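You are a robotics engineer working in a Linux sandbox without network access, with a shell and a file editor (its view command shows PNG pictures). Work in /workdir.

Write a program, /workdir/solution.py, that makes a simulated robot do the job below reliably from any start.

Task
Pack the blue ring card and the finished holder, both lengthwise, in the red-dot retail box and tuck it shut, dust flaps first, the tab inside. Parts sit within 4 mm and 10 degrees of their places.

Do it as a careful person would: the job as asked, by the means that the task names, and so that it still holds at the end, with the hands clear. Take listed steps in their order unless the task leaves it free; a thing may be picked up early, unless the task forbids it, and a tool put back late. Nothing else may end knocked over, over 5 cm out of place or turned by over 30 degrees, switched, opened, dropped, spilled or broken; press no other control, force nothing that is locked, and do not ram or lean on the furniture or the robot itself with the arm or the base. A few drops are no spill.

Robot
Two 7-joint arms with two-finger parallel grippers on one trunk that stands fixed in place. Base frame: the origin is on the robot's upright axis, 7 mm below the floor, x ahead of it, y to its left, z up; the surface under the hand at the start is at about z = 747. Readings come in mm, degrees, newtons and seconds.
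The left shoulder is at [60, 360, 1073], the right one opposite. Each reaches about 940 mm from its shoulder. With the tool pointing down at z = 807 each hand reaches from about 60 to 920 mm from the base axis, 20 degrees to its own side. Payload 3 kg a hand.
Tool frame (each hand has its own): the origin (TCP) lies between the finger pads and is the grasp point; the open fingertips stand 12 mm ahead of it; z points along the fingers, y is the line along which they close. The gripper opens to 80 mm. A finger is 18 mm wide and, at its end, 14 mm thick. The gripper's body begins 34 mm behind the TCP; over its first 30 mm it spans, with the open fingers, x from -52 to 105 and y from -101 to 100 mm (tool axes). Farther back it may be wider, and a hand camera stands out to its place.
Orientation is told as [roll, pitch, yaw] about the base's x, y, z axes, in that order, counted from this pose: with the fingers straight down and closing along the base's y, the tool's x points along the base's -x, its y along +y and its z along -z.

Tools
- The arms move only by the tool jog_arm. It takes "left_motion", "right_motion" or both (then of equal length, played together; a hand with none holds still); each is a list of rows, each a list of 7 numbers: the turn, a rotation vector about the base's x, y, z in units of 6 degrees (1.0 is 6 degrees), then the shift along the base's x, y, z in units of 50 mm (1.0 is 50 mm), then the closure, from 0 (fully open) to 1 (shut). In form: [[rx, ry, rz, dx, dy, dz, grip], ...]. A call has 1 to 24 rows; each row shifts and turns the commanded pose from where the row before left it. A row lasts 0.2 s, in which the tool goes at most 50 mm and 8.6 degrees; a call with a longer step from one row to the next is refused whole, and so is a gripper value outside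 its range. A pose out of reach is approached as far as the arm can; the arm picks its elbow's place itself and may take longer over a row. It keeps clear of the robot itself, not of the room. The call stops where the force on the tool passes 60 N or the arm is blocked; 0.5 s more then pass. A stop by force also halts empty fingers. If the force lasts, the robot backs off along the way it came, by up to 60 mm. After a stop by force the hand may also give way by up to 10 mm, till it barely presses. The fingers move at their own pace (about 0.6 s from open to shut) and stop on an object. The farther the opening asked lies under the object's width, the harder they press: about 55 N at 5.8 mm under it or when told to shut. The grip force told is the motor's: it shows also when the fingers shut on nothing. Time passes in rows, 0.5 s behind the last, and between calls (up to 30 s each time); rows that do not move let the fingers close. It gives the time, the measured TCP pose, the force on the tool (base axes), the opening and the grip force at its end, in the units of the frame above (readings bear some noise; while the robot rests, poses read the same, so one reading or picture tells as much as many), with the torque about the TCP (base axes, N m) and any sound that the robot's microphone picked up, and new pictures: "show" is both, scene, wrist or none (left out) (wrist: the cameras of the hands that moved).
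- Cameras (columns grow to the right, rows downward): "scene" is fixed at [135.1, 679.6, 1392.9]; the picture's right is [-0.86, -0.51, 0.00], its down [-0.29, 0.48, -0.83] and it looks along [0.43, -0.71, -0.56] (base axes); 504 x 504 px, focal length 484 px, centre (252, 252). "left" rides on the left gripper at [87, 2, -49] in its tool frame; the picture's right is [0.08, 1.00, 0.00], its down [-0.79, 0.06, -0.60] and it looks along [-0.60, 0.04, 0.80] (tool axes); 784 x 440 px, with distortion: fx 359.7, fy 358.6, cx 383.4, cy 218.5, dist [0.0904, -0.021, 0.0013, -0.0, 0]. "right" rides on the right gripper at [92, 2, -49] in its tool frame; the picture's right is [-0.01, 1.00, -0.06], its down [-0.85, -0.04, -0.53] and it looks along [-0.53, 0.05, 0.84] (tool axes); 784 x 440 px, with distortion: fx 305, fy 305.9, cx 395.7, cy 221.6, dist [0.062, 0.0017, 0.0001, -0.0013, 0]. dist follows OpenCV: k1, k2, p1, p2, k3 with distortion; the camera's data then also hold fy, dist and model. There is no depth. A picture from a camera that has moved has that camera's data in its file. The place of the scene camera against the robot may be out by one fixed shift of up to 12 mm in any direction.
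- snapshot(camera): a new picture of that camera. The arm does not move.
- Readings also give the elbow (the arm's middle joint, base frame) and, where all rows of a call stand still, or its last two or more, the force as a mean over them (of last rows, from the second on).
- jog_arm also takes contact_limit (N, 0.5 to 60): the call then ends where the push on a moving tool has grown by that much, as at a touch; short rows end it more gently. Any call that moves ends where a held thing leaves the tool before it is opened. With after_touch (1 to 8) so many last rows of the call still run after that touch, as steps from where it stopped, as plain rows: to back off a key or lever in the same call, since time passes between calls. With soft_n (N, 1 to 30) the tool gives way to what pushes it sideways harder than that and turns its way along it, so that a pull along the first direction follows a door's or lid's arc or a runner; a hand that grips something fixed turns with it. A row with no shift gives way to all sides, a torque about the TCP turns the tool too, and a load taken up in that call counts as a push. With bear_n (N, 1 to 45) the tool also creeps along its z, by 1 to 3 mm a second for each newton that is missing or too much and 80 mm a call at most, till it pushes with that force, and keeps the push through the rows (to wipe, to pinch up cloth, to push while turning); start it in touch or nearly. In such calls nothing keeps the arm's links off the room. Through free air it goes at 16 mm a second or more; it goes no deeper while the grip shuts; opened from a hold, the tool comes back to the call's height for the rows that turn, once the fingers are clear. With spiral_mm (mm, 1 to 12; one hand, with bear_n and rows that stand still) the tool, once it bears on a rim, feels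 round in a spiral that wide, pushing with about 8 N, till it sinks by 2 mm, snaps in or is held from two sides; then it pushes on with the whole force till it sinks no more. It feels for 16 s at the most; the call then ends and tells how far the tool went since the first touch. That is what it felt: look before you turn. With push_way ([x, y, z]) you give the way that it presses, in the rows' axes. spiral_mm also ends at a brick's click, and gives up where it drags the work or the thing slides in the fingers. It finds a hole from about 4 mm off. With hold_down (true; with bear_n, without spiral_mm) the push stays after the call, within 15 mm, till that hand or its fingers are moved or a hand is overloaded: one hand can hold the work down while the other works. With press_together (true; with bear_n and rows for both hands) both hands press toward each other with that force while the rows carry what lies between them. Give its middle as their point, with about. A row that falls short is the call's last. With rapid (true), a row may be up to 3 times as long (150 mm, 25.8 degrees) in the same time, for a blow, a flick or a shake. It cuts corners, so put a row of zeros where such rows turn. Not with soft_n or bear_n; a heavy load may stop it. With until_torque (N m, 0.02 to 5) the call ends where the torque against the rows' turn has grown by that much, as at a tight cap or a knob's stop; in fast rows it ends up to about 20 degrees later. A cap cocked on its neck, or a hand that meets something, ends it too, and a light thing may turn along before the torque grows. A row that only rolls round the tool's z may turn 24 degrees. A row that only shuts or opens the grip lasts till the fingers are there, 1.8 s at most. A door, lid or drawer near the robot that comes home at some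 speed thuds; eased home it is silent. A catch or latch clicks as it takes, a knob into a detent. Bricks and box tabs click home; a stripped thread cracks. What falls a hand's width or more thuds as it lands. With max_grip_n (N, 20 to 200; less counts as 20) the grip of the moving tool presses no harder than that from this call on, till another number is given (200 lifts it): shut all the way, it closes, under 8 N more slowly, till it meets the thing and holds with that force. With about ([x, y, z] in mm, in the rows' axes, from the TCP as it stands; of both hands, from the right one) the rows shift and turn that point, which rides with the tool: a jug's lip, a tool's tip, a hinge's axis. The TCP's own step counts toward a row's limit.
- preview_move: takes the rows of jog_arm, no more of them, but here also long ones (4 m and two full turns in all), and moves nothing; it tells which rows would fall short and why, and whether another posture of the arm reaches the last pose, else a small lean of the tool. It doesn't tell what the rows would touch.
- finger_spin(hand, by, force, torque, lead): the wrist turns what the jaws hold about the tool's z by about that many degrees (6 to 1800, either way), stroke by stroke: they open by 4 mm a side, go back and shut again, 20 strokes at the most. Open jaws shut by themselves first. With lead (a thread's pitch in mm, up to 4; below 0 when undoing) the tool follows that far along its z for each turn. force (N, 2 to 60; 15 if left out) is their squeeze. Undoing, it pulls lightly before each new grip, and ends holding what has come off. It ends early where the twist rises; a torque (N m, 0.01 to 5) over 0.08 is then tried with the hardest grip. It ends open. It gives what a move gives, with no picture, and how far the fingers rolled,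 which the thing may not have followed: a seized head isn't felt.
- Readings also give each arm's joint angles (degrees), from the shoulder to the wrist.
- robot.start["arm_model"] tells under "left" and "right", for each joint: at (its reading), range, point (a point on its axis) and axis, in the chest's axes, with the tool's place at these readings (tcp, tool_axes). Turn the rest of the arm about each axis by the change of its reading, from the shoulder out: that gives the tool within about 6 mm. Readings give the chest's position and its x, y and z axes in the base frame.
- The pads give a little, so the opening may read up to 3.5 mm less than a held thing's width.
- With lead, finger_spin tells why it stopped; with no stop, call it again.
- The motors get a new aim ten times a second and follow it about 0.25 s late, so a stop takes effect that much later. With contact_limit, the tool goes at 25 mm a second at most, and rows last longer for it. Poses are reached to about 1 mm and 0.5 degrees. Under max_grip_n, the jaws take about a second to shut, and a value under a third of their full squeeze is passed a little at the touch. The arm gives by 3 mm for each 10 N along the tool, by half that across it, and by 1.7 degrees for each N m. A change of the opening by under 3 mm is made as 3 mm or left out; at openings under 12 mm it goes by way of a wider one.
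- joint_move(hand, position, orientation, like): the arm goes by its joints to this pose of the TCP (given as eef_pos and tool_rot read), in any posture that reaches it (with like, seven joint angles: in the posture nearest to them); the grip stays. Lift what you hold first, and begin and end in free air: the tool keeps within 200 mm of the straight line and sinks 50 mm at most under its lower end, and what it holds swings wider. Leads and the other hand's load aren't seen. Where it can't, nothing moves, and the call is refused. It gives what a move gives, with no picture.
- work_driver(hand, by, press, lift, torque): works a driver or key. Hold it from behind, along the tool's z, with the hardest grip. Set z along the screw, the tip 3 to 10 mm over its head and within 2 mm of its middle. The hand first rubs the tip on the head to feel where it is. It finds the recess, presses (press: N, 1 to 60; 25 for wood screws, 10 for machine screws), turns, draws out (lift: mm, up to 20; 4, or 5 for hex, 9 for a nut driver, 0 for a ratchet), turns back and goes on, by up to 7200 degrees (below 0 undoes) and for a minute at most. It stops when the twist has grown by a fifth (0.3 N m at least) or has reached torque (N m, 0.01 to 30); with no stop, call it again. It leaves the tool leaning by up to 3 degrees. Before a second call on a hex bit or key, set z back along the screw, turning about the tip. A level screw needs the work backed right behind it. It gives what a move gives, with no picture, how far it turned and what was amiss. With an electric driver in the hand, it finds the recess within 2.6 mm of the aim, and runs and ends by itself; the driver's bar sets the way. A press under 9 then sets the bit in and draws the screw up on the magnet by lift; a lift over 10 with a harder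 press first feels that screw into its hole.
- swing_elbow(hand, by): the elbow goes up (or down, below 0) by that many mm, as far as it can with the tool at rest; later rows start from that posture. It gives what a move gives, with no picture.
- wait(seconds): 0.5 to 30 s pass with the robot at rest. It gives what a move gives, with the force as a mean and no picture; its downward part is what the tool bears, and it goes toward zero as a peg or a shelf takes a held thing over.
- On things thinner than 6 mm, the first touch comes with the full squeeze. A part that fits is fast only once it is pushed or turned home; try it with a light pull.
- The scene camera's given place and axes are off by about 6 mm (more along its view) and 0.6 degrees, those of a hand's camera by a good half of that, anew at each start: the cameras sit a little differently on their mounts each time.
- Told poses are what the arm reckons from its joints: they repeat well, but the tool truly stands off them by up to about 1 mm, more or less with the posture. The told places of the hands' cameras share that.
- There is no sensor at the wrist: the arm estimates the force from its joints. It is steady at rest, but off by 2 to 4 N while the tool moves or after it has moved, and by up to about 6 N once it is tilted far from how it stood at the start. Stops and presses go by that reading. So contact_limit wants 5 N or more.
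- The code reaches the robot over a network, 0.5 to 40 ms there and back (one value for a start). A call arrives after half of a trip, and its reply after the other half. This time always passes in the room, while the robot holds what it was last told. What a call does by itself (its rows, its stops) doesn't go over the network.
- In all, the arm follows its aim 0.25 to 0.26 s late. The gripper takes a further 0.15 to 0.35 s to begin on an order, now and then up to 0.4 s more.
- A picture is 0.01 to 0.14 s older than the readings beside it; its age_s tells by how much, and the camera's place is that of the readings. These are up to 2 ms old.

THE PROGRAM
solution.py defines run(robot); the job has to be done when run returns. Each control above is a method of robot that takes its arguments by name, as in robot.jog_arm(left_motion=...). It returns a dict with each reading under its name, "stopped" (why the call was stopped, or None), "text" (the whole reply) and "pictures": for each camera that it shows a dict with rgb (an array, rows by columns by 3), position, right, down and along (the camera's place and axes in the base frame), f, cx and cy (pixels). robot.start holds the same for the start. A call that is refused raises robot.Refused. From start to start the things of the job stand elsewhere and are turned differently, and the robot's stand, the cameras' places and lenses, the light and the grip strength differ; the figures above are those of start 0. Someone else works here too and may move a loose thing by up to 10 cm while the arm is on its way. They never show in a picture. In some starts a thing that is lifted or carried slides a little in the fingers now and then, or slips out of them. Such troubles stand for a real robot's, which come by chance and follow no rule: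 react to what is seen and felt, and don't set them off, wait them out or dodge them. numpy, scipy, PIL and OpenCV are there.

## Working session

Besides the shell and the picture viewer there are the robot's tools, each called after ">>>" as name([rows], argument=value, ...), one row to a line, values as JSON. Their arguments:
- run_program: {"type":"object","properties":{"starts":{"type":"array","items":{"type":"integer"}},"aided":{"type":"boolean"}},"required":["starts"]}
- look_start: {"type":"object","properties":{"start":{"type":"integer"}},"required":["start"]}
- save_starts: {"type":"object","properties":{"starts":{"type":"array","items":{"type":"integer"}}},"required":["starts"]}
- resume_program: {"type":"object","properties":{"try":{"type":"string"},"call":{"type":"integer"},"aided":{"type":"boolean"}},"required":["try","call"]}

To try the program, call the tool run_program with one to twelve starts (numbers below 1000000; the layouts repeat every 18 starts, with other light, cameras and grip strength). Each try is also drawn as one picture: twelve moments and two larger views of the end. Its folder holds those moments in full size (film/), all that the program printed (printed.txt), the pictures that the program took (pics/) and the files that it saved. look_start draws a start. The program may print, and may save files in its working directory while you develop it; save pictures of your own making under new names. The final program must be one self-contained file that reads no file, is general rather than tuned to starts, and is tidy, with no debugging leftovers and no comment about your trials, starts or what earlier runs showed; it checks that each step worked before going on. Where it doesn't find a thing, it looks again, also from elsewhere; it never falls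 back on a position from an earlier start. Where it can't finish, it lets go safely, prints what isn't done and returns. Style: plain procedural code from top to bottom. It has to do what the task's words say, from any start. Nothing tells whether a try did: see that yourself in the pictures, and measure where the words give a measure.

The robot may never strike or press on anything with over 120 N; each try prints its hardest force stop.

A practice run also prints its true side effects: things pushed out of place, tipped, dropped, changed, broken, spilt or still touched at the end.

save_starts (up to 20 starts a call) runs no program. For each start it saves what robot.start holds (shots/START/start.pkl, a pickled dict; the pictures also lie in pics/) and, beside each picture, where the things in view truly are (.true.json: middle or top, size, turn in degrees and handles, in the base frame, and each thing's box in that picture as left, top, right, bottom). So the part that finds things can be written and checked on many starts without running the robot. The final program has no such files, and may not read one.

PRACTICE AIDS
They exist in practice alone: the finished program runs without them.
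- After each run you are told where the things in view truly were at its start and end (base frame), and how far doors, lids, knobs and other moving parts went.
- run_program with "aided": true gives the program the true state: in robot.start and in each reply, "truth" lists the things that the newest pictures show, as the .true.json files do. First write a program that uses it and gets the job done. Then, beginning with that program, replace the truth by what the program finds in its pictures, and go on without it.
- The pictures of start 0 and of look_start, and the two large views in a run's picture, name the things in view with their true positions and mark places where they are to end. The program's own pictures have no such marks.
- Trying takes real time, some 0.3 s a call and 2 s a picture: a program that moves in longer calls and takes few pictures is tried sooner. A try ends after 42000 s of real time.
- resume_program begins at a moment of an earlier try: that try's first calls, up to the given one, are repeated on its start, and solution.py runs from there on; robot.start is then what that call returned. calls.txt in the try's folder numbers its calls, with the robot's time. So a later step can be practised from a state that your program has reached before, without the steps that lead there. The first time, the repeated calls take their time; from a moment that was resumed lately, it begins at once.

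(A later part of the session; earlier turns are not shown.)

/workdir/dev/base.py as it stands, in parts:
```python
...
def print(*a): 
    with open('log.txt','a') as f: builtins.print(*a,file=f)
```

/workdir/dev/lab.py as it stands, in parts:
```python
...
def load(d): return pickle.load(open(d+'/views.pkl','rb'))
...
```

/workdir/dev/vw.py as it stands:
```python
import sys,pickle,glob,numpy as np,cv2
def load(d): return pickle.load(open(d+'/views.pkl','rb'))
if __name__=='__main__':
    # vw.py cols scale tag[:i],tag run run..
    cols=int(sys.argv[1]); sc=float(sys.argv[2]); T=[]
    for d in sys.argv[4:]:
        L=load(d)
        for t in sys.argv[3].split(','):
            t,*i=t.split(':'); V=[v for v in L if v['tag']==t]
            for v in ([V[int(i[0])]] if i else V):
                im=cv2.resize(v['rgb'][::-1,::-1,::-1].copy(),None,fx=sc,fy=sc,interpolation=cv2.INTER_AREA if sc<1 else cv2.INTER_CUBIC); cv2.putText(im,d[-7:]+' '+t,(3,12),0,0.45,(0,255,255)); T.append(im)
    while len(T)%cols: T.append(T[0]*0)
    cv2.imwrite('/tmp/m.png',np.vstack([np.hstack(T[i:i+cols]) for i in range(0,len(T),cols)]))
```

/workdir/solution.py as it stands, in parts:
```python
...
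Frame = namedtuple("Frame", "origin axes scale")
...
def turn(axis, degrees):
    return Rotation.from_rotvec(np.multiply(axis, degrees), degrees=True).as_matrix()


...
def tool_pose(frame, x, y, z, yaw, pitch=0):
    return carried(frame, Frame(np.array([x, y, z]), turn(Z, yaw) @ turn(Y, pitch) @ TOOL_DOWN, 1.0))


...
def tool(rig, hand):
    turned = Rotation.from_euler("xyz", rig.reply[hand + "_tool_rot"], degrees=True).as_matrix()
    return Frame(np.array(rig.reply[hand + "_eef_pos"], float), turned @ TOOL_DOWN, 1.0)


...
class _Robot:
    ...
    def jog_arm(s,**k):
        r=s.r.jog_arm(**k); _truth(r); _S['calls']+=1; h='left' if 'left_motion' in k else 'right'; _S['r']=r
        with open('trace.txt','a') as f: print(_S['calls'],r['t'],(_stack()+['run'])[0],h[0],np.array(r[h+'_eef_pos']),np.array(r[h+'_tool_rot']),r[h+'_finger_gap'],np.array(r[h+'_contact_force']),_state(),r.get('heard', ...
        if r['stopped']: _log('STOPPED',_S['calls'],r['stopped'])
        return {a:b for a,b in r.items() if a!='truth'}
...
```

```bash
cd /workdir && cat runs/018_start28/log.txt | cut -c1-170; grep -v "mount_by" runs/018_start29/log.txt | cut -c1-170 | tail -42; tail -7 runs/018_start29/trace.txt | cut -c1-130; tail -7 runs/018_start30/trace.txt | cut -c1-130
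```

```text
  16 mount_by_fingers<find_box 1.00 [ 3.8  3.4 -7.7] [0. 0. 0.] 1.000 0.1s
  16 mount_by_fingers<find_box 1.00 [ 2.8 -2.6 -4.1] [ 0.   0.  -0.5] 1.000 0.1s
  16 box_at_dot<find_box BOX 0.57 [ 2.2 -1.9 -1. ] [0.  0.  0.1] s1.4 0.8s
  16 box_at_dot<find_box PALLET 0.60 [ -36.1   -2.6 -124.8] [ 0.   0.  -0.3] s0.9 1.0s
  16 mount_by_pallet<find_box PALLET 0.84 [ -37.5    0.6 -120.2] [-0.3 -0.3 -0.1] s-0.4 0.4s
  16 mount_by_fingers<mount_by_pallet 1.00 [ 3.9  3.4 -7.7] [ 0.3 -0.3  0.4] 1.000 0.1s
  16 mount_by_pallet<find_box PALLET 0.84 [ -38.8   -6.4 -123.6] [-0.2  0.8 -0.7] s-0.3 0.4s
  16 mount_by_fingers<mount_by_pallet 1.00 [ 2.8 -2.5 -4. ] [ 0.3  0.8 -0.1] 1.000 0.1s
  23 measure_box<bend_lid_back BOX 0.76 [ 0.8  0.6 -0.4] [ 0.   0.  -0.5] s-0.3 0.4s
  23 tilt_about_hinge<bend_lid_back TAB_INSIDE 0.50 [11.6  0.5 -0.4] [ 0.  67.1 -0.5] s-0.3 0.0s
  23 tilt_about_hinge<find_tab TAB_TIP 0.81 [12.2  0.5  2. ] [ 0.   3.  -0.5] s-0.3 0.1s
  33 measure_box<bend_lid_back BOX 0.77 [ 0.9  0.3 -0.1] [ 0.   0.  -0.6] s-0.3 0.4s
  33 tilt_about_hinge<bend_lid_back TAB_INSIDE 0.96 [14.1  0.2  1.8] [-0.  44.7 -0.6] s-0.3 0.0s
  33 tilt_about_hinge<find_tab TAB_TIP 0.33 [12.4  0.2 -0.8] [  0.  -16.5  -0.6] s-0.3 0.1s
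33 bend_lid_back  box t0 | card -97.3,-199.3,-13 t0 y-180 h-0 | holder -90.1,175.8,-36 t91 y72 h8 | L92 R92 lid 140 tab 11
  40 fit_standing<find_part CARD 0.75 [ -95.7 -200.4  -26.2] [-0.8  0.  -0.7] s-0.3 0.3s
  40 fit_standing<find_part CARD 0.76 [ -95.7 -200.3  -26.6] [  1.   -0.  179.3] s-0.3 0.3s
  40 fit_standing<find_part CARD 0.51 [ -95.3 -216.8  -28.3] [-3.5  0.  -1.4] s-0.3 0.3s
  40 fit_standing<find_part CARD 0.49 [ -95.6 -215.5  -27.1] [  3.5  -0.  178.6] s-0.3 0.3s
  40 fit_standing<find_part CARD 0.18 [ 126.9 -202.3  -21.4] [ -3.5  -0.3 -87.8] s-0.3 0.3s
  40 fit_standing<find_part CARD 0.17 [ 129.9 -203.3  -20.3] [ 0.5  0.  93.2] s-0.3 0.3s
  40 fit_standing<find_part CARD 0.10 [ 213.1 -205.8  -22. ] [ -3.5  -0.  -92.2] s-0.3 0.3s
  40 fit_standing<find_part CARD 0.07 [ 213.2 -206.7  -21.1] [ 0.6  0.  87.6] s-0.3 0.3s
  47 fit_standing<find_part CARD 0.62 [ -96.  -199.5  -25.9] [ -1.   -0.  179.4] s-0.3 0.3s
  47 fit_standing<find_part CARD 0.62 [ -96.  -199.5  -25.8] [ 0.9  0.  -0.6] s-0.3 0.3s
  51 pick<pack CARD 0.82 [ -96.6 -199.5  -25.9] [ 1.   0.  -0.5] s-0.3 0.1s
54 pick  box t0 | card -97.3,-199.3,-12 t0 y-180 h-0 | holder -90.1,175.8,-36 t91 y72 h8 | L92 R92 lid 140 tab 11
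  59 measure_held<lower_into_box BOX 0.72 [ 0.9  1.  -1.4] [ 0.   0.  -0.6] s-0.3 0.1s
  59 measure_held<lower_into_box CARD_FACE 1.00 [  5.6   1.2 140.6] [-1.  -0.8 -0.7] s-0.3 0.0s
59 measure_held  box t0 | card 5.9,-1.3,151 t1 y179 h3 | holder -90.1,175.8,-36 t91 y72 h8 | L92 R92 lid 140 tab 11
64 lower_into_box - box t0 | card -2.0,-0.9,-10 t8 y-180 h-0 | holder -90.1,175.8,-36 t91 y72 h8 | L92 R92 lid 138 tab 11
  72 measure_box<pack BOX 0.76 [ 0.5  0.4 -0.1] [ 0.   0.  -0.6] s-0.3 0.4s
  72 place_in_box<pack 0.73 [ -7.3   8.5 -22.4] [ 0.   0.  -0.8] s-0.3 0.0s
72 place_in_box -7.8 box t0 | card -2.0,-0.9,-10 t8 y-180 h-0 | holder -90.1,175.8,-36 t91 y72 h8 | L92 R92 lid 138 tab 11
  80 measure_box BOX 0.83 [-0.1  0.9 -0.2] [0.  0.  0.1] s-0.3 0.4s
  87 fit_standing<find_part 0.95 [-90.8 176.5 -97. ] [-2.9 -0.  72.5] s-0.3 0.3s
  87 fit_standing<find_part 0.73 [-94.7 178.3 -98.9] [   3.5    0.  -107.1] s-0.3 0.3s
  87 fit_standing<find_part 0.23 [-228.7  180.4  -96.4] [ 3.5  0.1 -1.9] s-0.3 0.3s
  87 fit_standing<find_part 0.10 [-227.   223.7  -95.5] [  1.5   0.  178.9] s-0.3 0.3s
  87 fit_standing<find_part 0.31 [-109.8 -194.1  -97.9] [-3.5 -0.   1.5] s-0.3 0.3s
  87 fit_standing<find_part 0.53 [-105.  -194.   -92.7] [   3.3   -0.1 -175.5] s-0.3 0.3s
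  87 fit_standing<find_part 0.08 [-216.   133.6  -92.3] [-3.1  0.3 13.3] s-0.3 0.3s
  87 fit_standing<find_part 0.05 [-213.4  150.  -100.3] [   2.1   -0.2 -165.9] s-0.3 0.3s
  94 fit_standing<find_part 0.96 [-91.2 176.3 -97. ] [-3.  -0.  72.6] s-0.3 0.3s
  94 fit_standing<find_part 0.68 [-95.3 178.2 -97. ] [   6.4    0.  -107.2] s-0.3 0.3s
  98 pick<pack 0.79 [-91.4 175.7 -97. ] [-3.  -0.  72.9] s-0.3 0.1s
101 pick  box t0 | card -2.0,-0.9,-10 t8 y-180 h-0 | holder -90.1,175.8,-36 t89 y73 h8 | L92 R92 lid 138 tab 11
  106 measure_held<lower_into_box BOX 0.57 [-0.1 -2.9  0.9] [0.  0.  0.1] s-0.3 0.1s
  106 measure_held<lower_into_box HOLDER_FACE 0.85 [-2.1  3.2 70.4] [-3.8 -0.8  0.3] s-0.3 0.1s
106 measure_held  box t0 | card -2.0,-0.9,-10 t8 y-180 h-0 | holder -1.9,1.1,130 t90 y0 h10 | L92 R92 lid 138 tab 11
111 lower_into_box - box t0 | card -4.0,-0.8,-10 t4 y-180 h-0 | holder 6.9,-1.4,-33 t90 y0 h8 | L92 R92 lid 136 tab 12
  119 measure_box<pack BOX 0.83 [ 0.1  1.1 -0.1] [0.  0.  0.1] s-0.3 0.3s
  119 place_in_box<pack HOLDER_TOP 0.93 [  8.1   0.5 -94.2] [-3.3  0.   0.5] s-0.3 0.0s
119 place_in_box 8.0 box t0 | card -4.0,-0.8,-10 t4 y-180 h-0 | holder 6.9,-1.4,-33 t90 y0 h8 | L92 R92 lid 136 tab 12
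  127 tilt_about_hinge<fold_flap 0.75 [-0.5 80.7 -0.1] [  0.  -50.   90.1] s-0.3 0.0s
127 fold_flap - box t0 | card -4.0,-0.8,-10 t4 y-180 h-0 | holder 6.9,-1.4,-33 t90 y0 h8 | L42 R91 lid 136 tab 12
  135 tilt_about_hinge<fold_flap FLAP 0.71 [ -1.3 -78.5  -0.1] [ -0.  -58.5 -89.9] s-0.3 0.0s
135 fold_flap - box t0 | card -4.0,-0.8,-10 t4 y-180 h-0 | holder 6.9,-1.4,-33 t90 y0 h8 | L42 R41 lid 136 tab 12
  143 measure_box BOX 0.77 [ 0.6  0.4 -0.4] [ 0.   0.  -0.5] s-0.3 0.3s
148 fence_box - box t0 | card -4.0,-0.8,-10 t4 y-180 h-0 | holder 6.9,-1.4,-33 t90 y0 h8 | L42 R41 lid 136 tab 12
  155 measure_box BOX 0.82 [-0.1  1.  -0.2] [0.  0.  0.1] s-0.3 0.3s
  166 tilt_about_hinge<find_tab TAB_TIP 0.45 [11.3  1.1  0.6] [ 0.  -4.   0.1] s-0.3 0.1s
166 stand_lid_up [ 9.2 -0.  34.1] box t0 | card -4.0,-0.8,-10 t4 y-180 h-0 | holder 6.9,-1.4,-33 t90 y0 h8 | L42 R42 lid 98 tab 32
  178 tilt_about_hinge<lid_angle LID 1.00 [11.8  0.6  1.5] [  0.  -69.4   0.4] s-0.3 0.0s
  178 tilt_about_hinge<find_tab TAB_TIP 0.32 [11.3  0.6 -2.2] [0.  7.1 0.4] s-0.3 0.0s
178 lid_angle 20.6 box t0 | card -1.0,-1.0,-10 t0 y-180 h-0 | holder 6.9,-1.3,-33 t90 y0 h8 | L12 R12 lid 22 tab 103
  186 tilt_about_hinge<lid_angle LID 0.98 [12.   1.1  1.1] [-180.   -88.8 -179.6] s-0.3 0.0s
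  186 tilt_about_hinge<find_tab TAB_TIP 0.34 [11.3  1.1 -2. ] [-0.   7.4  0.4] s-0.3 0.0s
186 lid_angle -1.2 box t0 | card -1.0,-1.0,-10 t0 y-180 h-0 | holder 6.9,-1.3,-33 t90 y0 h8 | L1 R1 lid -0 tab 88
190 let_go - box t0 | card -0.0,-1.0,-10 t0 y-180 h-0 | holder 7.9,-1.4,-33 t90 y0 h8 | L1 R1 lid -0 tab 88
  101 fit_standing<find_part 0.51 [ 64.  152.9 -93.7] [   2.1   -0.2 -167.4] s-0.2 0.2s
  101 fit_standing<find_part 0.10 [  80.1 -104.   -96.6] [-3.5  0.4  9.4] s-0.2 0.2s
  101 fit_standing<find_part 0.19 [  79.  -152.   -96.6] [   1.2   -0.1 -170.3] s-0.2 0.2s
  108 fit_standing<find_part 0.08 [ 71.2 148.1 -89.5] [  -0.1   -0.1 -173.4] s-0.2 0.2s
  108 fit_standing<find_part 0.02 [ 61.6 140.6 -91.8] [-5.6 -0.   9.1] s-0.2 0.2s
  115 fit_standing<find_part 0.20 [ 49.5 -58.2 -95.8] [ 0.3 -0.   2.1] s-0.2 0.2s
  115 fit_standing<find_part 0.27 [ 47.9 -61.4 -91.5] [   3.5   -0.2 -175. ] s-0.2 0.2s
  115 fit_standing<find_part 0.33 [-54.1 293.3 -92.1] [  1.7  -0.  -89.6] s-0.2 0.2s
  115 fit_standing<find_part 0.25 [-57.3 292.  -96.2] [-2.5  0.  90.5] s-0.2 0.2s
  115 fit_standing<find_part 0.30 [ 80.  214.7 -89.3] [ 3.5  0.1 -5.7] s-0.2 0.2s
  115 fit_standing<find_part 0.41 [ 79.1 194.2 -96.6] [  3.4  -0.1 179.7] s-0.2 0.2s
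  115 fit_standing<find_part 0.16 [ 48.5 -52.  -92.4] [-1.8 -0.   1.3] s-0.2 0.2s
  115 fit_standing<find_part 0.27 [ 47.6 -56.4 -90.5] [   0.8   -0.  -173.8] s-0.2 0.2s
  122 fit_standing<find_part 0.15 [  83.6  190.3 -100.1] [  1.    0.2 173.7] s-0.2 0.2s
  122 fit_standing<find_part 0.12 [ 77.  182.9 -91.9] [-6.9  0.1  0.3] s-0.2 0.2s
  129 fit_standing<find_part 0.65 [-108.7  178.1  -94. ] [  3.5  -0.  -54. ] s-0.2 0.2s
  129 fit_standing<find_part 0.93 [-105.2  179.9  -93.2] [ -3.5  -0.  125.6] s-0.2 0.2s
  129 fit_standing<find_part 0.24 [ 41.8 -24.5 -92.2] [-2.9 -0.  -3.5] s-0.2 0.2s
  129 fit_standing<find_part 0.45 [ 45.7 -24.5 -96.6] [  3.5  -0.  178.3] s-0.2 0.2s
  129 fit_standing<find_part 0.24 [ 45.5 -28.3 -96.6] [-3.5 -0.1 -4.7] s-0.2 0.2s
  129 fit_standing<find_part 0.45 [ 45.7 -44.2 -96.6] [  -3.5    0.2 -175.7] s-0.2 0.2s
  129 fit_standing<find_part 0.24 [ 67.5 178.5 -88.7] [-3.1  0.1  3.8] s-0.2 0.2s
  129 fit_standing<find_part 0.60 [ 65.9 176.4 -96.6] [  3.5   0.1 178.6] s-0.2 0.2s
  136 fit_standing<find_part 0.97 [-103.9  180.2  -92.9] [ -3.1  -0.  125.7] s-0.2 0.2s
  136 fit_standing<find_part 0.73 [-102.1  181.9  -92.9] [  7.   -0.  -54.1] s-0.2 0.2s
  141 pick<pack 0.96 [-103.8  180.1  -92.9] [ -3.1   0.  125.8] s-0.2 0.1s
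144 pick  box t0 | card 8.0,-1.1,-9 t0 y179 h-0 | holder -104.5,179.5,-34 t90 y126 h7 | L92 R92 lid 138 tab 11
  149 measure_held<lower_into_box BOX 0.23 [ 0.8 -1.5 -1. ] [ 0.   0.  -0.2] s-0.2 0.1s
  149 measure_held<lower_into_box HOLDER_FACE 0.84 [-1.1  5.2 74.2] [-3.2 -1.  -0.4] s-0.2 0.1s
  152 measure_held<lower_into_box BOX 0.22 [ 0.8 -1.4 -1.3] [ 0.   0.  -0.2] s-0.2 0.1s
  152 measure_held<lower_into_box HOLDER_FACE 0.85 [-1.1  5.3 74.4] [-3.3 -1.  -0.4] s-0.2 0.1s
  155 measure_held<lower_into_box BOX 0.22 [ 0.8 -1.6 -1.2] [ 0.   0.  -0.2] s-0.2 0.1s
  155 measure_held<lower_into_box HOLDER_FACE 0.85 [-1.1  5.3 74.7] [-2.6 -1.  -0.4] s-0.2 0.1s
  166 measure_box<pack BOX 0.86 [ 0.9  1.2 -0.3] [ 0.   0.  -0.2] s-0.2 0.3s
  166 place_in_box<pack HOLDER_TOP 0.66 [  1.8   9.2 -91.2] [-3.3  0.   0.5] s-0.2 0.0s
166 place_in_box 1.0 box t0 | card 8.0,-1.1,-9 t0 y179 h-0 | holder -102.5,182.4,-34 t91 y126 h7 | L92 R92 lid 138 tab 11
  174 tilt_about_hinge<fold_flap 0.75 [-0.3 77.6 -0.3] [  0.  -32.6  89.8] s-0.2 0.0s
174 fold_flap - box t0 | card 8.0,-1.1,-9 t0 y179 h-0 | holder -103.5,182.4,-34 t91 y126 h7 | L42 R91 lid 138 tab 12
  182 tilt_about_hinge<fold_flap FLAP 0.66 [ -0.5 -75.2  -0.3] [  0.  -63.  -90.2] s-0.2 0.0s
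182 fold_flap - box t0 | card 7.0,-1.1,-9 t0 y179 h-0 | holder -103.5,182.4,-34 t91 y126 h7 | L42 R42 lid 137 tab 12
  190 measure_box BOX 0.77 [ 0.   1.4 -0.1] [ 0.   0.  -0.3] s-0.2 0.3s
197 let_go - box t0 | card 7.0,-1.1,-9 t0 y179 h-0 | holder -103.5,182.4,-34 t91 y126 h7 | L42 R42 lid 137 tab 12
191 279.1 fence_box r [ 598.7 -166.8  977.7] [-12.8 -50.8 109.2] 45.0 [-1.6 -0.6  1.5] box t0 | card 7.0,-1.1,-9 t0 y179 h-0 | hol
192 280.0 fence_box r [ 598.7 -141.4  912.4] [-12.9 -50.8 109.2] 45.0 [-2.2 -1.8  0.9] box t0 | card 7.0,-1.1,-9 t0 y179 h-0 | hol
193 281.7 fence_box r [ 598.2 -106.1  893.4] [-12.7 -50.7 109.1] 45.0 [-1.5 -2.   1.2] box t0 | card 7.0,-1.1,-9 t0 y179 h-0 | hol
194 283.4 let_go l [ 491.4  355.4 1047.6] [ -0.2   0.2 -59.6] 70.0 [1.2 0.7 0.4] box t0 | card 7.0,-1.1,-9 t0 y179 h-0 | holder -1
195 285.7 let_go l [ 491.8  355.3 1157.4] [ -0.2   0.2 -59.6] 70.0 [ 0.8  2.2 -1.9] box t0 | card 7.0,-1.1,-9 t0 y179 h-0 | holder
196 287.4 let_go r [ 598.2 -106.1  893.3] [-12.7 -50.7 109.1] 59.0 [-1.7 -1.8  1.2] box t0 | card 7.0,-1.1,-9 t0 y179 h-0 | holder
197 289.7 let_go r [ 600.  -145.5  983.6] [-12.7 -50.7 109. ] 59.0 [-2.  -0.3  0.2] box t0 | card 7.0,-1.1,-9 t0 y179 h-0 | holder
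148 221.3 fence_box r [ 531.1 -256.2 1001.2] [-19.5 -36.8 121.5] 44.8 [-0.4 -1.   1.4] box t0 | card 7.0,-0.3,-10 t0 y-180 h0 | ho
149 222.3 fence_box r [ 530.7 -232.2  935.9] [-19.4 -36.8 121.4] 44.8 [-1.1  0.1  2. ] box t0 | card 7.0,-0.3,-10 t0 y-180 h0 | ho
150 224.0 fence_box r [ 530.9 -195.7  917.2] [-19.3 -36.7 121.4] 44.8 [ 0.7 -2.4  1.2] box t0 | card 7.0,-0.3,-10 t0 y-180 h0 | ho
151 225.7 let_go l [ 379.8  325.6 1037. ] [  0.1   0.  -57.3] 70.6 [ 0.4  1.  -0.8] box t0 | card 7.0,-0.3,-10 t0 y-180 h0 | holde
152 228.0 let_go l [ 380.1  325.7 1146.8] [  0.2   0.  -57.3] 70.6 [-1.5 -1.1 -1.1] box t0 | card 7.0,-0.3,-10 t0 y-180 h0 | holde
153 229.9 let_go r [ 530.9 -195.8  917.3] [-19.3 -36.7 121.4] 58.9 [-1.  -2.2  1.2] box t0 | card 7.0,-0.3,-10 t0 y-180 h0 | holde
154 232.2 let_go r [ 531.2 -228.6 1014.8] [-19.3 -36.7 121.4] 58.9 [-1.1  0.3 -0.4] box t0 | card 7.0,-0.3,-10 t0 y-180 h0 | holde
```

```bash
cd /workdir && python dev/vw.py 3 0.8 measure_held:0,measure_held:1,measure_held:-1 runs/018_start28 runs/018_start29 runs/018_start30
```

```text
(no output)
```

View /tmp/m.png

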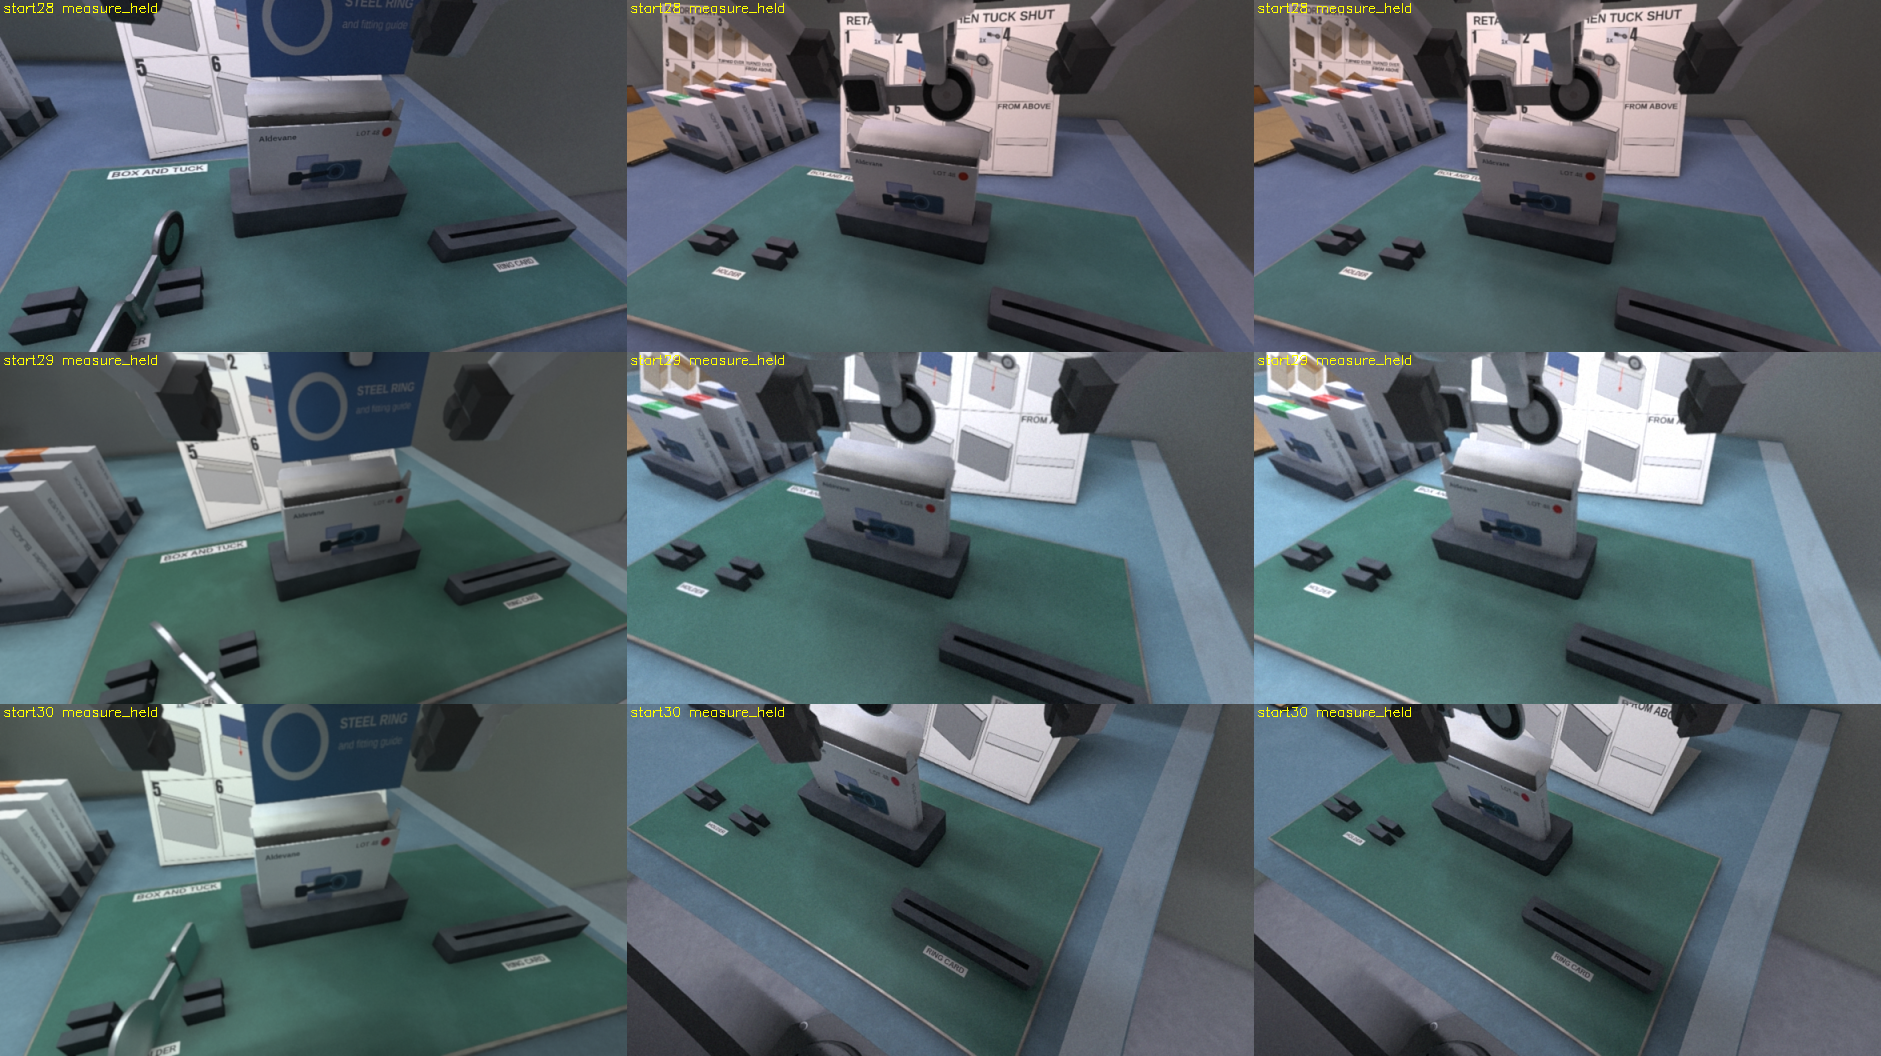

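```bash
cd /workdir && for s in 28 29 30; do grep -E "measure_held|park" runs/018_start$s/trace.txt | cut -c1-90; done; grep -n "" runs/018_start30/calls.txt | sed -n 104,110p | cut -c1-400; grep lower_into runs/018_start28/trace.txt | cut -c1-200 | head -8; python - <<'E'
import pickle
s=pickle.load(open('/workdir/shots/0/start.pkl','rb'))
print(s['arm_model']['right']); print([k for k in s])
E
```

```text
57 82.3 measure_held l [ 363.7   65.7 1010.9] [  0.2 -20.1 -12.8] 55.9 [-0.8  0.2  0.4] bo
58 84.7 measure_held l [ 363.8   65.9 1010.9] [  0.2 -20.1 -12.8] 80.1 [-1.   0.1  0.3] bo
65 95.6 park l [ 428.   314.8 1050.3] [ -0.2   0.1 -57.6] 80.1 [ 0.1 -1.1  1.1] box t0 | c
73 105.8 park r [ 455.8 -326.2 1050.4] [ 0.  -0.1 62.6] 55.9 [-0.3  0.8  0.7] box t0 | car
104 149.4 measure_held r [ 371.1  -86.  1010.6] [  0.2 -19.8  18. ] 55.9 [-1.3 -0.4  0.2] 
105 151.7 measure_held r [ 371.2  -86.7 1010.7] [  0.1 -19.8  18. ] 80.1 [-1.7 -0.3  0.4] 
112 162.2 park r [ 459.  -327.6 1050.8] [ 0.3 -0.1 62.9] 80.1 [-0.7  0.1 -0.2] box t0 | ca
136 199.6 park l [ 426.6  314.7 1049.8] [  0.1   0.  -57. ] 55.9 [ 0.7 -0.7  0.4] box t0 |
57 81.3 measure_held l [ 417.3  106.5 1008. ] [  0.1 -19.9 -14.7] 56.0 [-1.  -0.1 -0.4] bo
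58 83.6 measure_held l [ 417.3  106.5 1008. ] [  0.1 -19.9 -14.7] 80.0 [-1.1 -0.2 -0.2] bo
65 94.1 park l [ 490.7  353.1 1047.8] [ -0.1   0.3 -59.9] 80.0 [ 0.7  0.8 -0.1] box t0 | c
73 104.4 park r [ 492.4 -288.1 1047.2] [ 0.  -0.1 60.2] 56.0 [-0.2  1.6 -0.4] box t0 | car
147 207.1 measure_held r [ 432.3  -91.8 1015.1] [ -1.1 -12.2  24.3] 56.0 [-0.2  0.   1.5] 
148 209.4 measure_held r [ 432.3  -91.9 1015.1] [ -1.  -12.2  24.3] 80.0 [-0.1 -0.2  1.4] 
150 210.2 measure_held r [ 432.2  -91.8 1016.3] [ -1.  -12.2  24.3] 80.0 [0.  0.1 0.7] box
151 211.3 measure_held r [ 432.3  -91.8 1016.2] [ -1.  -12.2  24.3] 80.0 [0.  0.1 0.9] box
153 212.3 measure_held r [ 432.3  -91.8 1016.2] [ -1.  -12.2  24.3] 80.0 [0.  0.1 0.7] box
154 213.4 measure_held r [ 432.2  -91.8 1016.2] [ -1.  -12.2  24.3] 80.0 [0.  0.1 0.8] box
159 225.0 park r [ 509.5 -352.  1087.1] [ 3.2  7.6 72.3] 80.0 [-1.1  1.4 -0.5] box t0 | ca
183 267.2 park l [ 491.2  355.7 1047.4] [ -0.2   0.2 -59.6] 56.0 [ 1.1  0.6 -0.5] box t0 |
57 82.1 measure_held l [316.8  82.3 997.4] [  0.  -20.1 -12.7] 56.0 [ 0.3  1.3 -2.4] box t
58 84.4 measure_held l [317.   82.4 997.5] [ -0.1 -20.1 -12.7] 80.0 [ 0.2  1.1 -2.3] box t
65 94.8 park l [ 383.3  329.7 1037.2] [ -0.2   0.1 -58.1] 80.0 [-1.   0.6 -1.2] box t0 | c
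73 105.0 park r [ 406.  -311.  1037.3] [-0.1  0.  61.9] 55.8 [-0.2 -0.4  0.6] box t0 | car
104 149.5 measure_held r [ 363.3 -186.3 1015.6] [-0.4 -0.6 38.8] 55.8 [-1.6 -1.4  1.9] box
105 151.8 measure_held r [ 363.5 -186.6 1015.6] [-0.3 -0.6 38.8] 79.8 [-1.4 -1.6  1.8] box
107 152.7 measure_held r [ 363.5 -186.7 1038.1] [-0.3 -0.6 38.8] 79.8 [-0.1 -1.2  0.6] box
108 153.8 measure_held r [ 363.6 -186.7 1038. ] [-0.3 -0.6 38.8] 79.8 [ 0.  -1.2  0.6] box
110 154.8 measure_held r [ 363.6 -186.7 1038. ] [-0.3 -0.6 38.8] 79.8 [ 0.1 -1.1  0.7] box
111 155.9 measure_held r [ 363.6 -186.7 1038. ] [-0.3 -0.6 38.8] 79.8 [ 0.  -1.1  0.8] box
116 167.5 park r [ 450.4 -442.8 1108.7] [ 8.2 17.2 87.9] 79.8 [-0.9 -0.5 -0.2] box t0 | ca
140 209.4 park l [ 380.   325.4 1035.8] [  0.1  -0.1 -57.3] 56.5 [-1.1  0.8 -2. ] box t0 |
104:104 149.5 s jog_arm
105:105 151.8 s jog_arm
106:106 151.8 s snapshot
107:107 152.7 s jog_arm
108:108 153.8 s jog_arm
109:109 153.8 s snapshot
110:110 154.8 s jog_arm
55 76.7 lower_into_box r [ 444.8 -207.9  892.9] [ 0.   0.1 92.4] 4.2 [-1.2  0.9  0.9] box t0 | card -96.4,-200.3,27 t0 y-180 h-0 | holder -90.1,175.8,-36 t91 y72 h8 | L92 R92 lid 140 tab 11  
56 80.0 lower_into_box r [ 536.4   -2.4 1016.8] [-0.8  1.1 92.2] 4.2 [-0.9  0.8  0. ] box t0 | card 6.0,-0.3,151 t1 y179 h3 | holder -90.1,175.8,-36 t91 y72 h8 | L92 R92 lid 140 tab 11  
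60 87.1 lower_into_box r [536.5  -4.1 927.4] [-0.8  0.  92.2] 3.9 [-0.2  1.4  0. ] box t0 | card 5.9,-1.3,55 t1 y179 h1 | holder -90.1,175.8,-36 t91 y72 h8 | L92 R92 lid 140 tab 11  
61 88.2 lower_into_box r [538.3  -4.  912.3] [-0.8  0.  92.2] 3.9 [-0.7  1.5 -0.9] box t1 | card 6.9,-1.4,40 t1 y179 h1 | holder -91.1,175.9,-36 t91 y72 h8 | L92 R92 lid 139 tab 11  
62 89.5 lower_into_box r [537.8  -3.3 911.1] [-1.3  0.1 92.6] 3.9 [-0.9  1.4 -0.7] box t1 | card 7.0,-0.4,39 t1 y-180 h1 | holder -91.1,175.9,-36 t91 y72 h8 | L92 R92 lid 139 tab 11  
63 91.8 lower_into_box r [537.7  -3.5 911.1] [-1.3  0.1 92.6] 13.0 [-1.   1.3 -0.3] box t0 | card -2.0,-0.9,-10 t8 y-180 h-0 | holder -90.1,175.8,-36 t91 y72 h8 | L92 R92 lid 138 tab 11  
64 93.1 lower_into_box r [537.5  -3.8 955.9] [-1.3  0.1 92.6] 13.0 [ 0.2  1.  -0.8] box t0 | card -2.0,-0.9,-10 t8 y-180 h-0 | holder -90.1,175.8,-36 t91 y72 h8 | L92 R92 lid 138 tab 11  
102 143.1 lower_into_box l [466.3 158.9 851.1] [ -0.1   0.2 -13.9] 5.2 [-0.2 -0.4 -2. ] box t0 | card -2.0,-0.9,-10 t8 y-180 h-0 | holder -91.1,175.9,4 t89 y73 h7 | L92 R92 lid 138 tab 11  
{'at': [15.84, -5.31, 5.23, 123.21, 0.59, 62.15, 20.79], 'range': [[-164.0, 164.0], [-99.0, 99.0], [-164.0, 164.0], [6.0, 174.0], [-164.0, 164.0], [-33.0, 179.0], [-209.0, 119.0]], 'point': [[60.0, -360.0, 0.0], [60.0, -360.0, 0.0], [31.9, -368.0, 314.6], [108.5, -338.4, 322.2], [461.6, -203.5, 215.3], [461.6, -203.5, 215.3], [543.7, -172.3, 108.2]], 'axis': [[0.0, 0.0, 1.0], [-0.2729, 0.962, 0.0], [-0.089, -0.0253, 0.9957], [-0.3591, 0.9333, -0.0084], [0.826, 0.3136, -0.4683], [-0.3547, 0.935, 0.0006], [-0.0014, 0.0001, -1.0]], 'slides': [False, False, False, False, False, False, False], 'tcp': [543.5, -172.3, 8.2], 'tool_axes': [[-1.0, 0.0003, 0.0014], [0.0003, 1.0, 0.0001],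 [-0.0014, 0.0001, -1.0]]}
['stopped', 'text', 't', 'left_eef_pos', 'left_tool_rot', 'left_contact_force', 'left_wrist_torque', 'left_finger_gap', 'left_grip_force', 'left_joint angles', 'left_elbow', 'right_eef_pos', 'right_tool_rot', 'right_contact_force', 'right_wrist_torque', 'right_finger_gap', 'right_grip_force', 'right_joint angles', 'right_elbow', 'chest position', 'chest axes', 'pictures', 'arm_model']
```

```bash
cd /workdir && cat > dev/x1.py <<'E'

def run(robot):
    rig = SimpleNamespace(robot=robot, reply=robot.start)
    a=tool(rig,'right'); print(robot.start['left_eef_pos'],robot.start['left_tool_rot'],robot.start['left_elbow'],a.origin)
    box=Frame(np.array([485,12,867.]),turn(Z,2),1)
    def rows(poses):
        p0=a; R=[]
        for p in poses:
            R.append([*(Rotation.from_matrix(p.axes@p0.axes.T).as_rotvec(degrees=True)/6),*((p.origin-p0.origin)/50)]); p0=p
        return [[float(v) for v in r]+[0] for r in R]
    for i,(x,y,z,yaw,pitch) in enumerate([(-165,-75,130,15,-20),(-200,-75,130,15,-20),(-230,-75,130,15,-20),(-200,-120,130,25,-20),(-200,-180,130,40,-20),(-200,-75,200,15,0),(-230,-75,200,15,0),(-230,-75,160,15,-10),(-165,-75,60,15,-40),(-165,-120,60,30,-40),(-140,-75,40,15,-45),(-170,-170,60,40,-40),(-140,-120,20,30,-50),(-170,-230,100,50,-30)]):
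        r=robot.preview_move(right_motion=rows([tool_pose(box,x,-300,z,yaw,pitch),tool_pose(box,x,y,z,yaw,pitch)]))
        print((x,y,z,yaw,pitch),r['text'][:330] if i else r)
E
cat src/[a-z]_*.py dev/x1.py > solution.py
```

```text
(no output)
```

>>> resume_program(try="018_start30", call=103)

```text
start 30: the program ran to its end; ended at 148 s after 14 calls; force stops 0; side effects: retail holder is still touched; picture: runs/019_start30/film.png
truly, at the start (base frame, mm): ring card middle [394.0, -194.0, 792.0], turned 92.0 degrees; finished holder middle [395.0, 196.0, 768.0], turned 162.0 degrees; red-dot retail box right dust flap middle [489.0, -69.0, 875.0], turned to 92.0 degrees (shut 0.0, open 90.0); red-dot retail box tuck tab middle [499.0, 13.0, 895.0], turned to 20.0 degrees (shut 90.0, open 22.0); red-dot retail box lid middle [499.0, 13.0, 878.0], turned to 100.0 degrees (shut 0.0, open 110.0); red-dot retail box left dust flap middle [483.0, 93.0, 875.0], turned to 92.0 degrees (shut 0.0, open 90.0); red-dot retail box middle [485.0, 12.0, 805.0], turned -88.0 degrees; green-sealed box middle [559.0, 448.0, 798.0], turned -91.0 degrees; red-sealed box middle [617.0, 445.0, 798.0], turned -91.0 degrees; packing pallet middle [446.0, 11.0, 757.0], turned -88.0 degrees; blue-sealed box middle [675.0, 446.0, 798.0], turned -91.0 degrees; retail box leaflet middle [753.0, 39.0, 864.0], turned -92.0 degrees; orange-sealed box middle [733.0, 442.0, 798.0], turned -91.0 degrees; ribbed foam stand middle [646.0, 446.0, 748.0], turned -91.0 degrees
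truly, at the end (base frame, mm): ring card middle [491.0, 12.0, 795.0], turned 92.0 degrees; finished holder middle [482.0, 11.0, 936.0], turned -87.0 degrees; red-dot retail box tuck tab middle [516.0, 14.0, 887.0], turned to 11.5 degrees (shut 90.0, open 22.0); red-dot retail box right dust flap middle [488.0, -69.0, 875.0], turned to 91.4 degrees (shut 0.0, open 90.0); red-dot retail box lid middle [504.0, 13.0, 874.0], turned to 138.8 degrees (shut 0.0, open 110.0); red-dot retail box left dust flap middle [482.0, 93.0, 875.0], turned to 91.4 degrees (shut 0.0, open 90.0); red-dot retail box middle [484.0, 12.0, 805.0], turned -88.0 degrees; packing pallet middle [446.0, 11.0, 757.0], turned -88.0 degrees; retail box leaflet middle [753.0, 39.0, 864.0], turned -92.0 degrees
truly, parts that move: red-dot retail box right dust flap turns from 0 (shut) to 90 (open) degrees: 92 at the start, 91.4 to 92 on the way, 91.4 at the end; red-dot retail box tuck tab turns from 90 (shut) to 22 (open) degrees: 20 at the start, -0 to 20 on the way, 11.5 at the end; red-dot retail box lid turns from 0 (shut) to 110 (open) degrees: 100 at the start, 100 to 175 on the way, 138.8 at the end; red-dot retail box left dust flap turns from 0 (shut) to 90 (open) degrees: 92 at the start, 91.4 to 92 on the way, 91.4 at the end
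t the shoulder); short by 53.0 mm and 17.0 degrees; no clear posture reaches the last pose from here; it does with the tool turned by [13.0, 4.0, 5.0] degrees about the base axes)
(-200, -120, 130, 25, -20) right hand would fall short: row 1, 2 (row 1: the arm would meet the robot's body; short by 34.0 mm and 11.0 degrees; another posture of the arm reaches the last pose)
(-200, -180, 130, 40, -20) right hand would fall short: row 1, 2 (row 1: joint 4 at its end (1 is at the shoulder); short by 30.0 mm and 7.0 degrees; no clear posture reaches the last pose from here; it does with the tool turned by [-15.0, 1.0, -4.0] degrees about the base axes)
(-200, -75, 200, 15, 0) right hand would fall short: row 2 (row 2: the arm would meet the other arm; short by 132.0 mm and 0.0 degrees; no clear posture reaches the last pose from here)
(-230, -75, 200, 15, 0) right hand would fall short: row 2 (row 2: the arm would meet the other arm; short by 112.0 mm and 0.0 degrees; no clear posture reaches the last pose from here)
(-230, -75, 160, 15, -10) right hand would fall short: row 1, 2 (row 1: joint 4 at its end (1 is at the shoulder); short by 22.0 mm and 7.0 degrees; no clear posture reaches the last pose from here; it does with the tool turned by [28.0, 9.0, 5.0] degrees about the base axes)
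(-165, -75, 60, 15, -40) right hand would fall short: row 1, 2 (row 1: the arm would meet the robot's body; short by 71.0 mm and 31.0 degrees; another posture of the arm reaches the last pose)
(-165, -120, 60, 30, -40) right hand would fall short: row 1, 2 (row 1: joint 2, 4 at its end (1 is at the shoulder); short by 59.0 mm and 22.0 degrees; another posture of the arm reaches the last pose)
(-140, -75, 40, 15, -45) right hand would fall short: row 1, 2 (row 1: joint 4 at its end (1 is at the shoulder); short by 67.0 mm and 30.0 degrees; another posture of the arm reaches the last pose)
(-170, -170, 60, 40, -40) right hand would fall short: row 1, 2 (row 1: joint 4 at its end (1 is at the shoulder); short by 58.0 mm and 19.0 degrees; another posture of the arm reaches the last pose)
(-140, -120, 20, 30, -50) right hand would fall short: row 1, 2 (row 1: joint 4 at its end (1 is at the shoulder); short by 75.0 mm and 27.0 degrees; another posture of the arm reaches the last pose)
(-170, -230, 100, 50, -30) right hand would fall short: row 1, 2 (row 1: joint 4 at its end (1 is at the shoulder); short by 35.0 mm and 10.0 degrees; another posture of the arm reaches the last pose)
```

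```bash
cd /workdir && head -4 runs/019_start30/printed.txt | cut -c1-700; ls runs/019_start30/film; cat dev/e8.py | grep -n -i "held" | head
```

```text
[483.2, -25.3, 964.7] [-1.1, 1.1, 92.5] [22.8, 92.1, 1256.1] [ 406.2 -311.  1037.2]
(-165, -75, 130, 15, -20) {'stopped': None, 'text': 'right hand would fall short: row 1, 2 (row 1: joint 2, 4 at its end (1 is at the shoulder); short by 12.0 mm and 6.0 degrees; no clear posture reaches the last pose from here; it does with the tool turned by [25.0, -14.0, 7.0] degrees about the base axes)', 'right hand would fall short': 'row 1, 2 (row 1: joint 2, 4 at its end (1 is at the shoulder); short by 12.0 mm and 6.0 degrees; no clear posture reaches the last pose from here; it does with the tool turned by [25.0, -14.0, 7.0] degrees about the base axes)', 'pictures': {}}
(-200, -75, 130, 15, -20) right hand would fall short: row 1, 2 (row 1: the arm would meet the robot's body; short by 35.0 mm and 14.0 degrees; no clear posture reaches the last pose from here; it does with the tool turned by [13.0, -7.0, 4.0] degrees about the base axes)
(-230, -75, 130, 15, -20) right hand would fall short: row 1, 2 (row 1: joint 2, 4 at its end (1 is at the shoulder); short by 53.0 mm and 17.0 degrees; no clear posture reaches the last pose from here; it does with the tool turned by [13.0, 4.0, 5.0] degrees about the base axes)
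00_0s.png
01_12s.png
02_26s.png
03_39s.png
04_50s.png
05_66s.png
06_80s.png
07_92s.png
08_105s.png
09_118s.png
10_133s.png
11_148s.png
59:    go('right',(W(cx-3,0,150),R),(W(cx-3,0,128),R),step=25); view('right','cardheld')
60:    view('left','cardheld',(W(-150,110,70),rpy(0,-20,yaw-25)),grip=0)
61:    go('right',(W(cx-3,0,70),R),(W(cx,0,45),R),(W(cx,0,31),R),(W(cx,0,31),R),step=10); rel('card held','right')
79:    go('left',(W(-3,-39*s,115),R),(W(-3,-39*s,90),R),step=25); view('left','holderheld')
80:    view('right','holderheld',(W(-150,-130,60),rpy(0,-20,yaw+25)),grip=0)
81:    def held(tag):
84:    th,c=held('before'); want=[2.5,3.3,4.2,5.2][int(robot.start['left_eef_pos'][0]*10)%4]; print('want',want)
86:    go('left',(W(-3,q[1],90),R),(W(-3,q[1],40),R),(W(hx,q[1],25),R),(W(hx,q[1],25),R),step=10); rel('holder held','left'); held('release')
87:    go('left',*[S['left']]*8,grip=1-12.5/80); rel('open'); held('landed')
```

View /workdir/runs/019_start30/film.png

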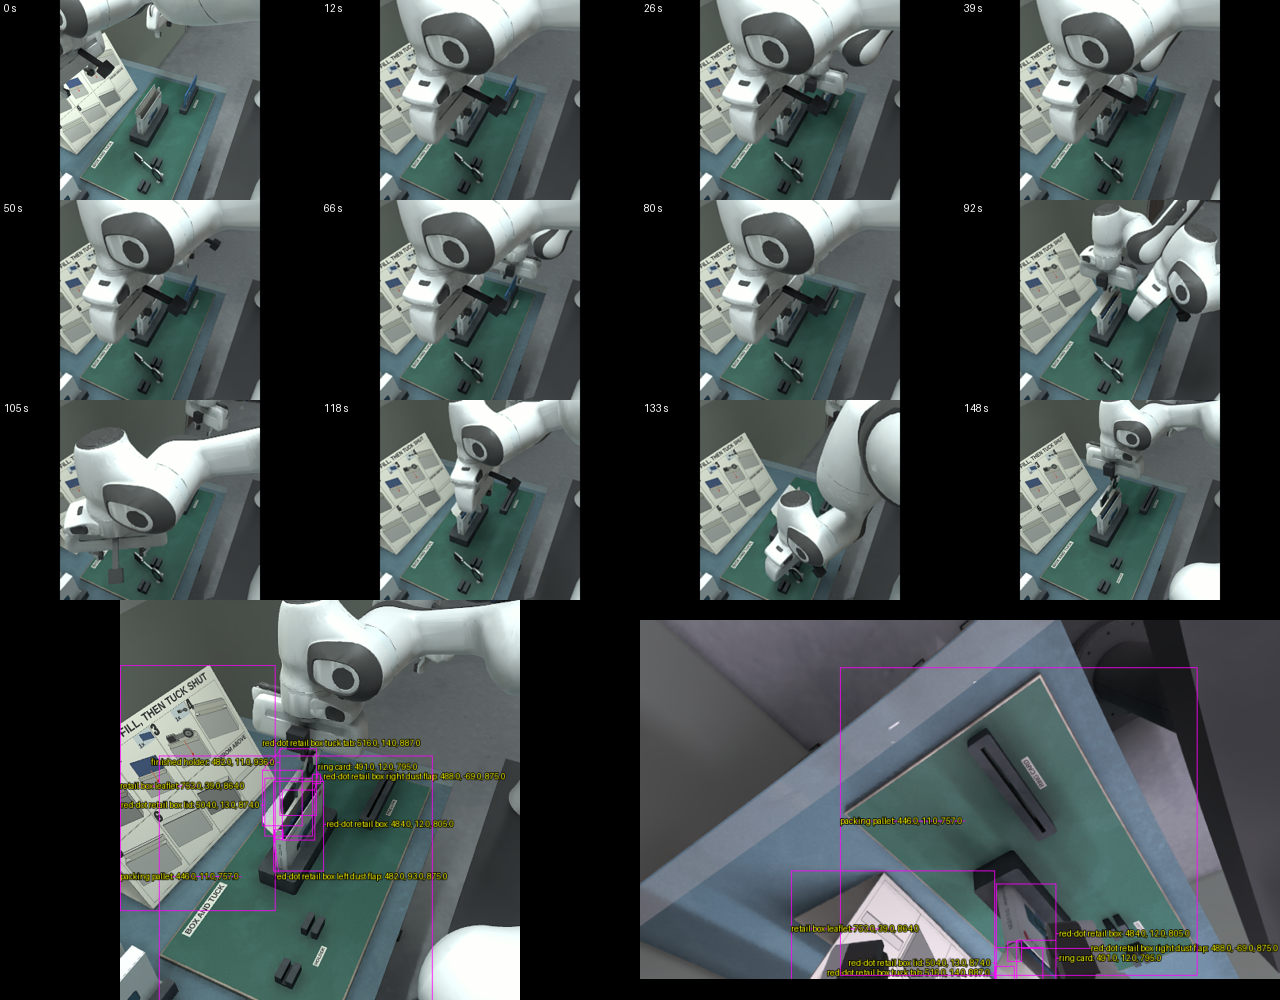

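```bash
cd /workdir && cat > dev/x1.py <<'E'

def run(robot):
    rig = SimpleNamespace(robot=robot, reply=robot.start)
    a=tool(rig,'right')
    r=robot.swing_elbow(hand='left',by=200); print(r['text'][:900])
    r=robot.swing_elbow(hand='left',by=200); print({k:v for k,v in r.items() if k!='text' and 'right' not in k and 'chest' not in k})
    box=Frame(np.array([485,12,867.]),turn(Z,2),1)
    def rows(poses):
        p0=a; R=[]
        for p in poses:
            R.append([*(Rotation.from_matrix(p.axes@p0.axes.T).as_rotvec(degrees=True)/6),*((p.origin-p0.origin)/50)]); p0=p
        return [[float(v) for v in r]+[0] for r in R]
    for i,(x,y,z,yaw,pitch) in enumerate([(-165,-75,130,15,-20),(-165,-75,175,15,0),(-165,-40,175,10,0),(-140,-75,165,15,0),(-140,-120,175,28,0),(-185,-190,175,15,0),(-185,-190,150,15,-10),(-165,-75,150,15,-10)]):
        r=robot.preview_move(right_motion=rows([tool_pose(box,x,y,z,yaw,pitch)]))
        print((x,y,z,yaw,pitch),r['text'][:130])
    R=rows([tool_pose(box,-260,-300,130,60,-20)])[0]
    r=robot.jog_arm(right_motion=[[v/12 for v in R]]*12); print({k:v for k,v in r.items() if k!='text' and 'left' not in k and 'chest' not in k})
E
cat src/[a-z]_*.py dev/x1.py > solution.py
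```

```text
(no output)
```

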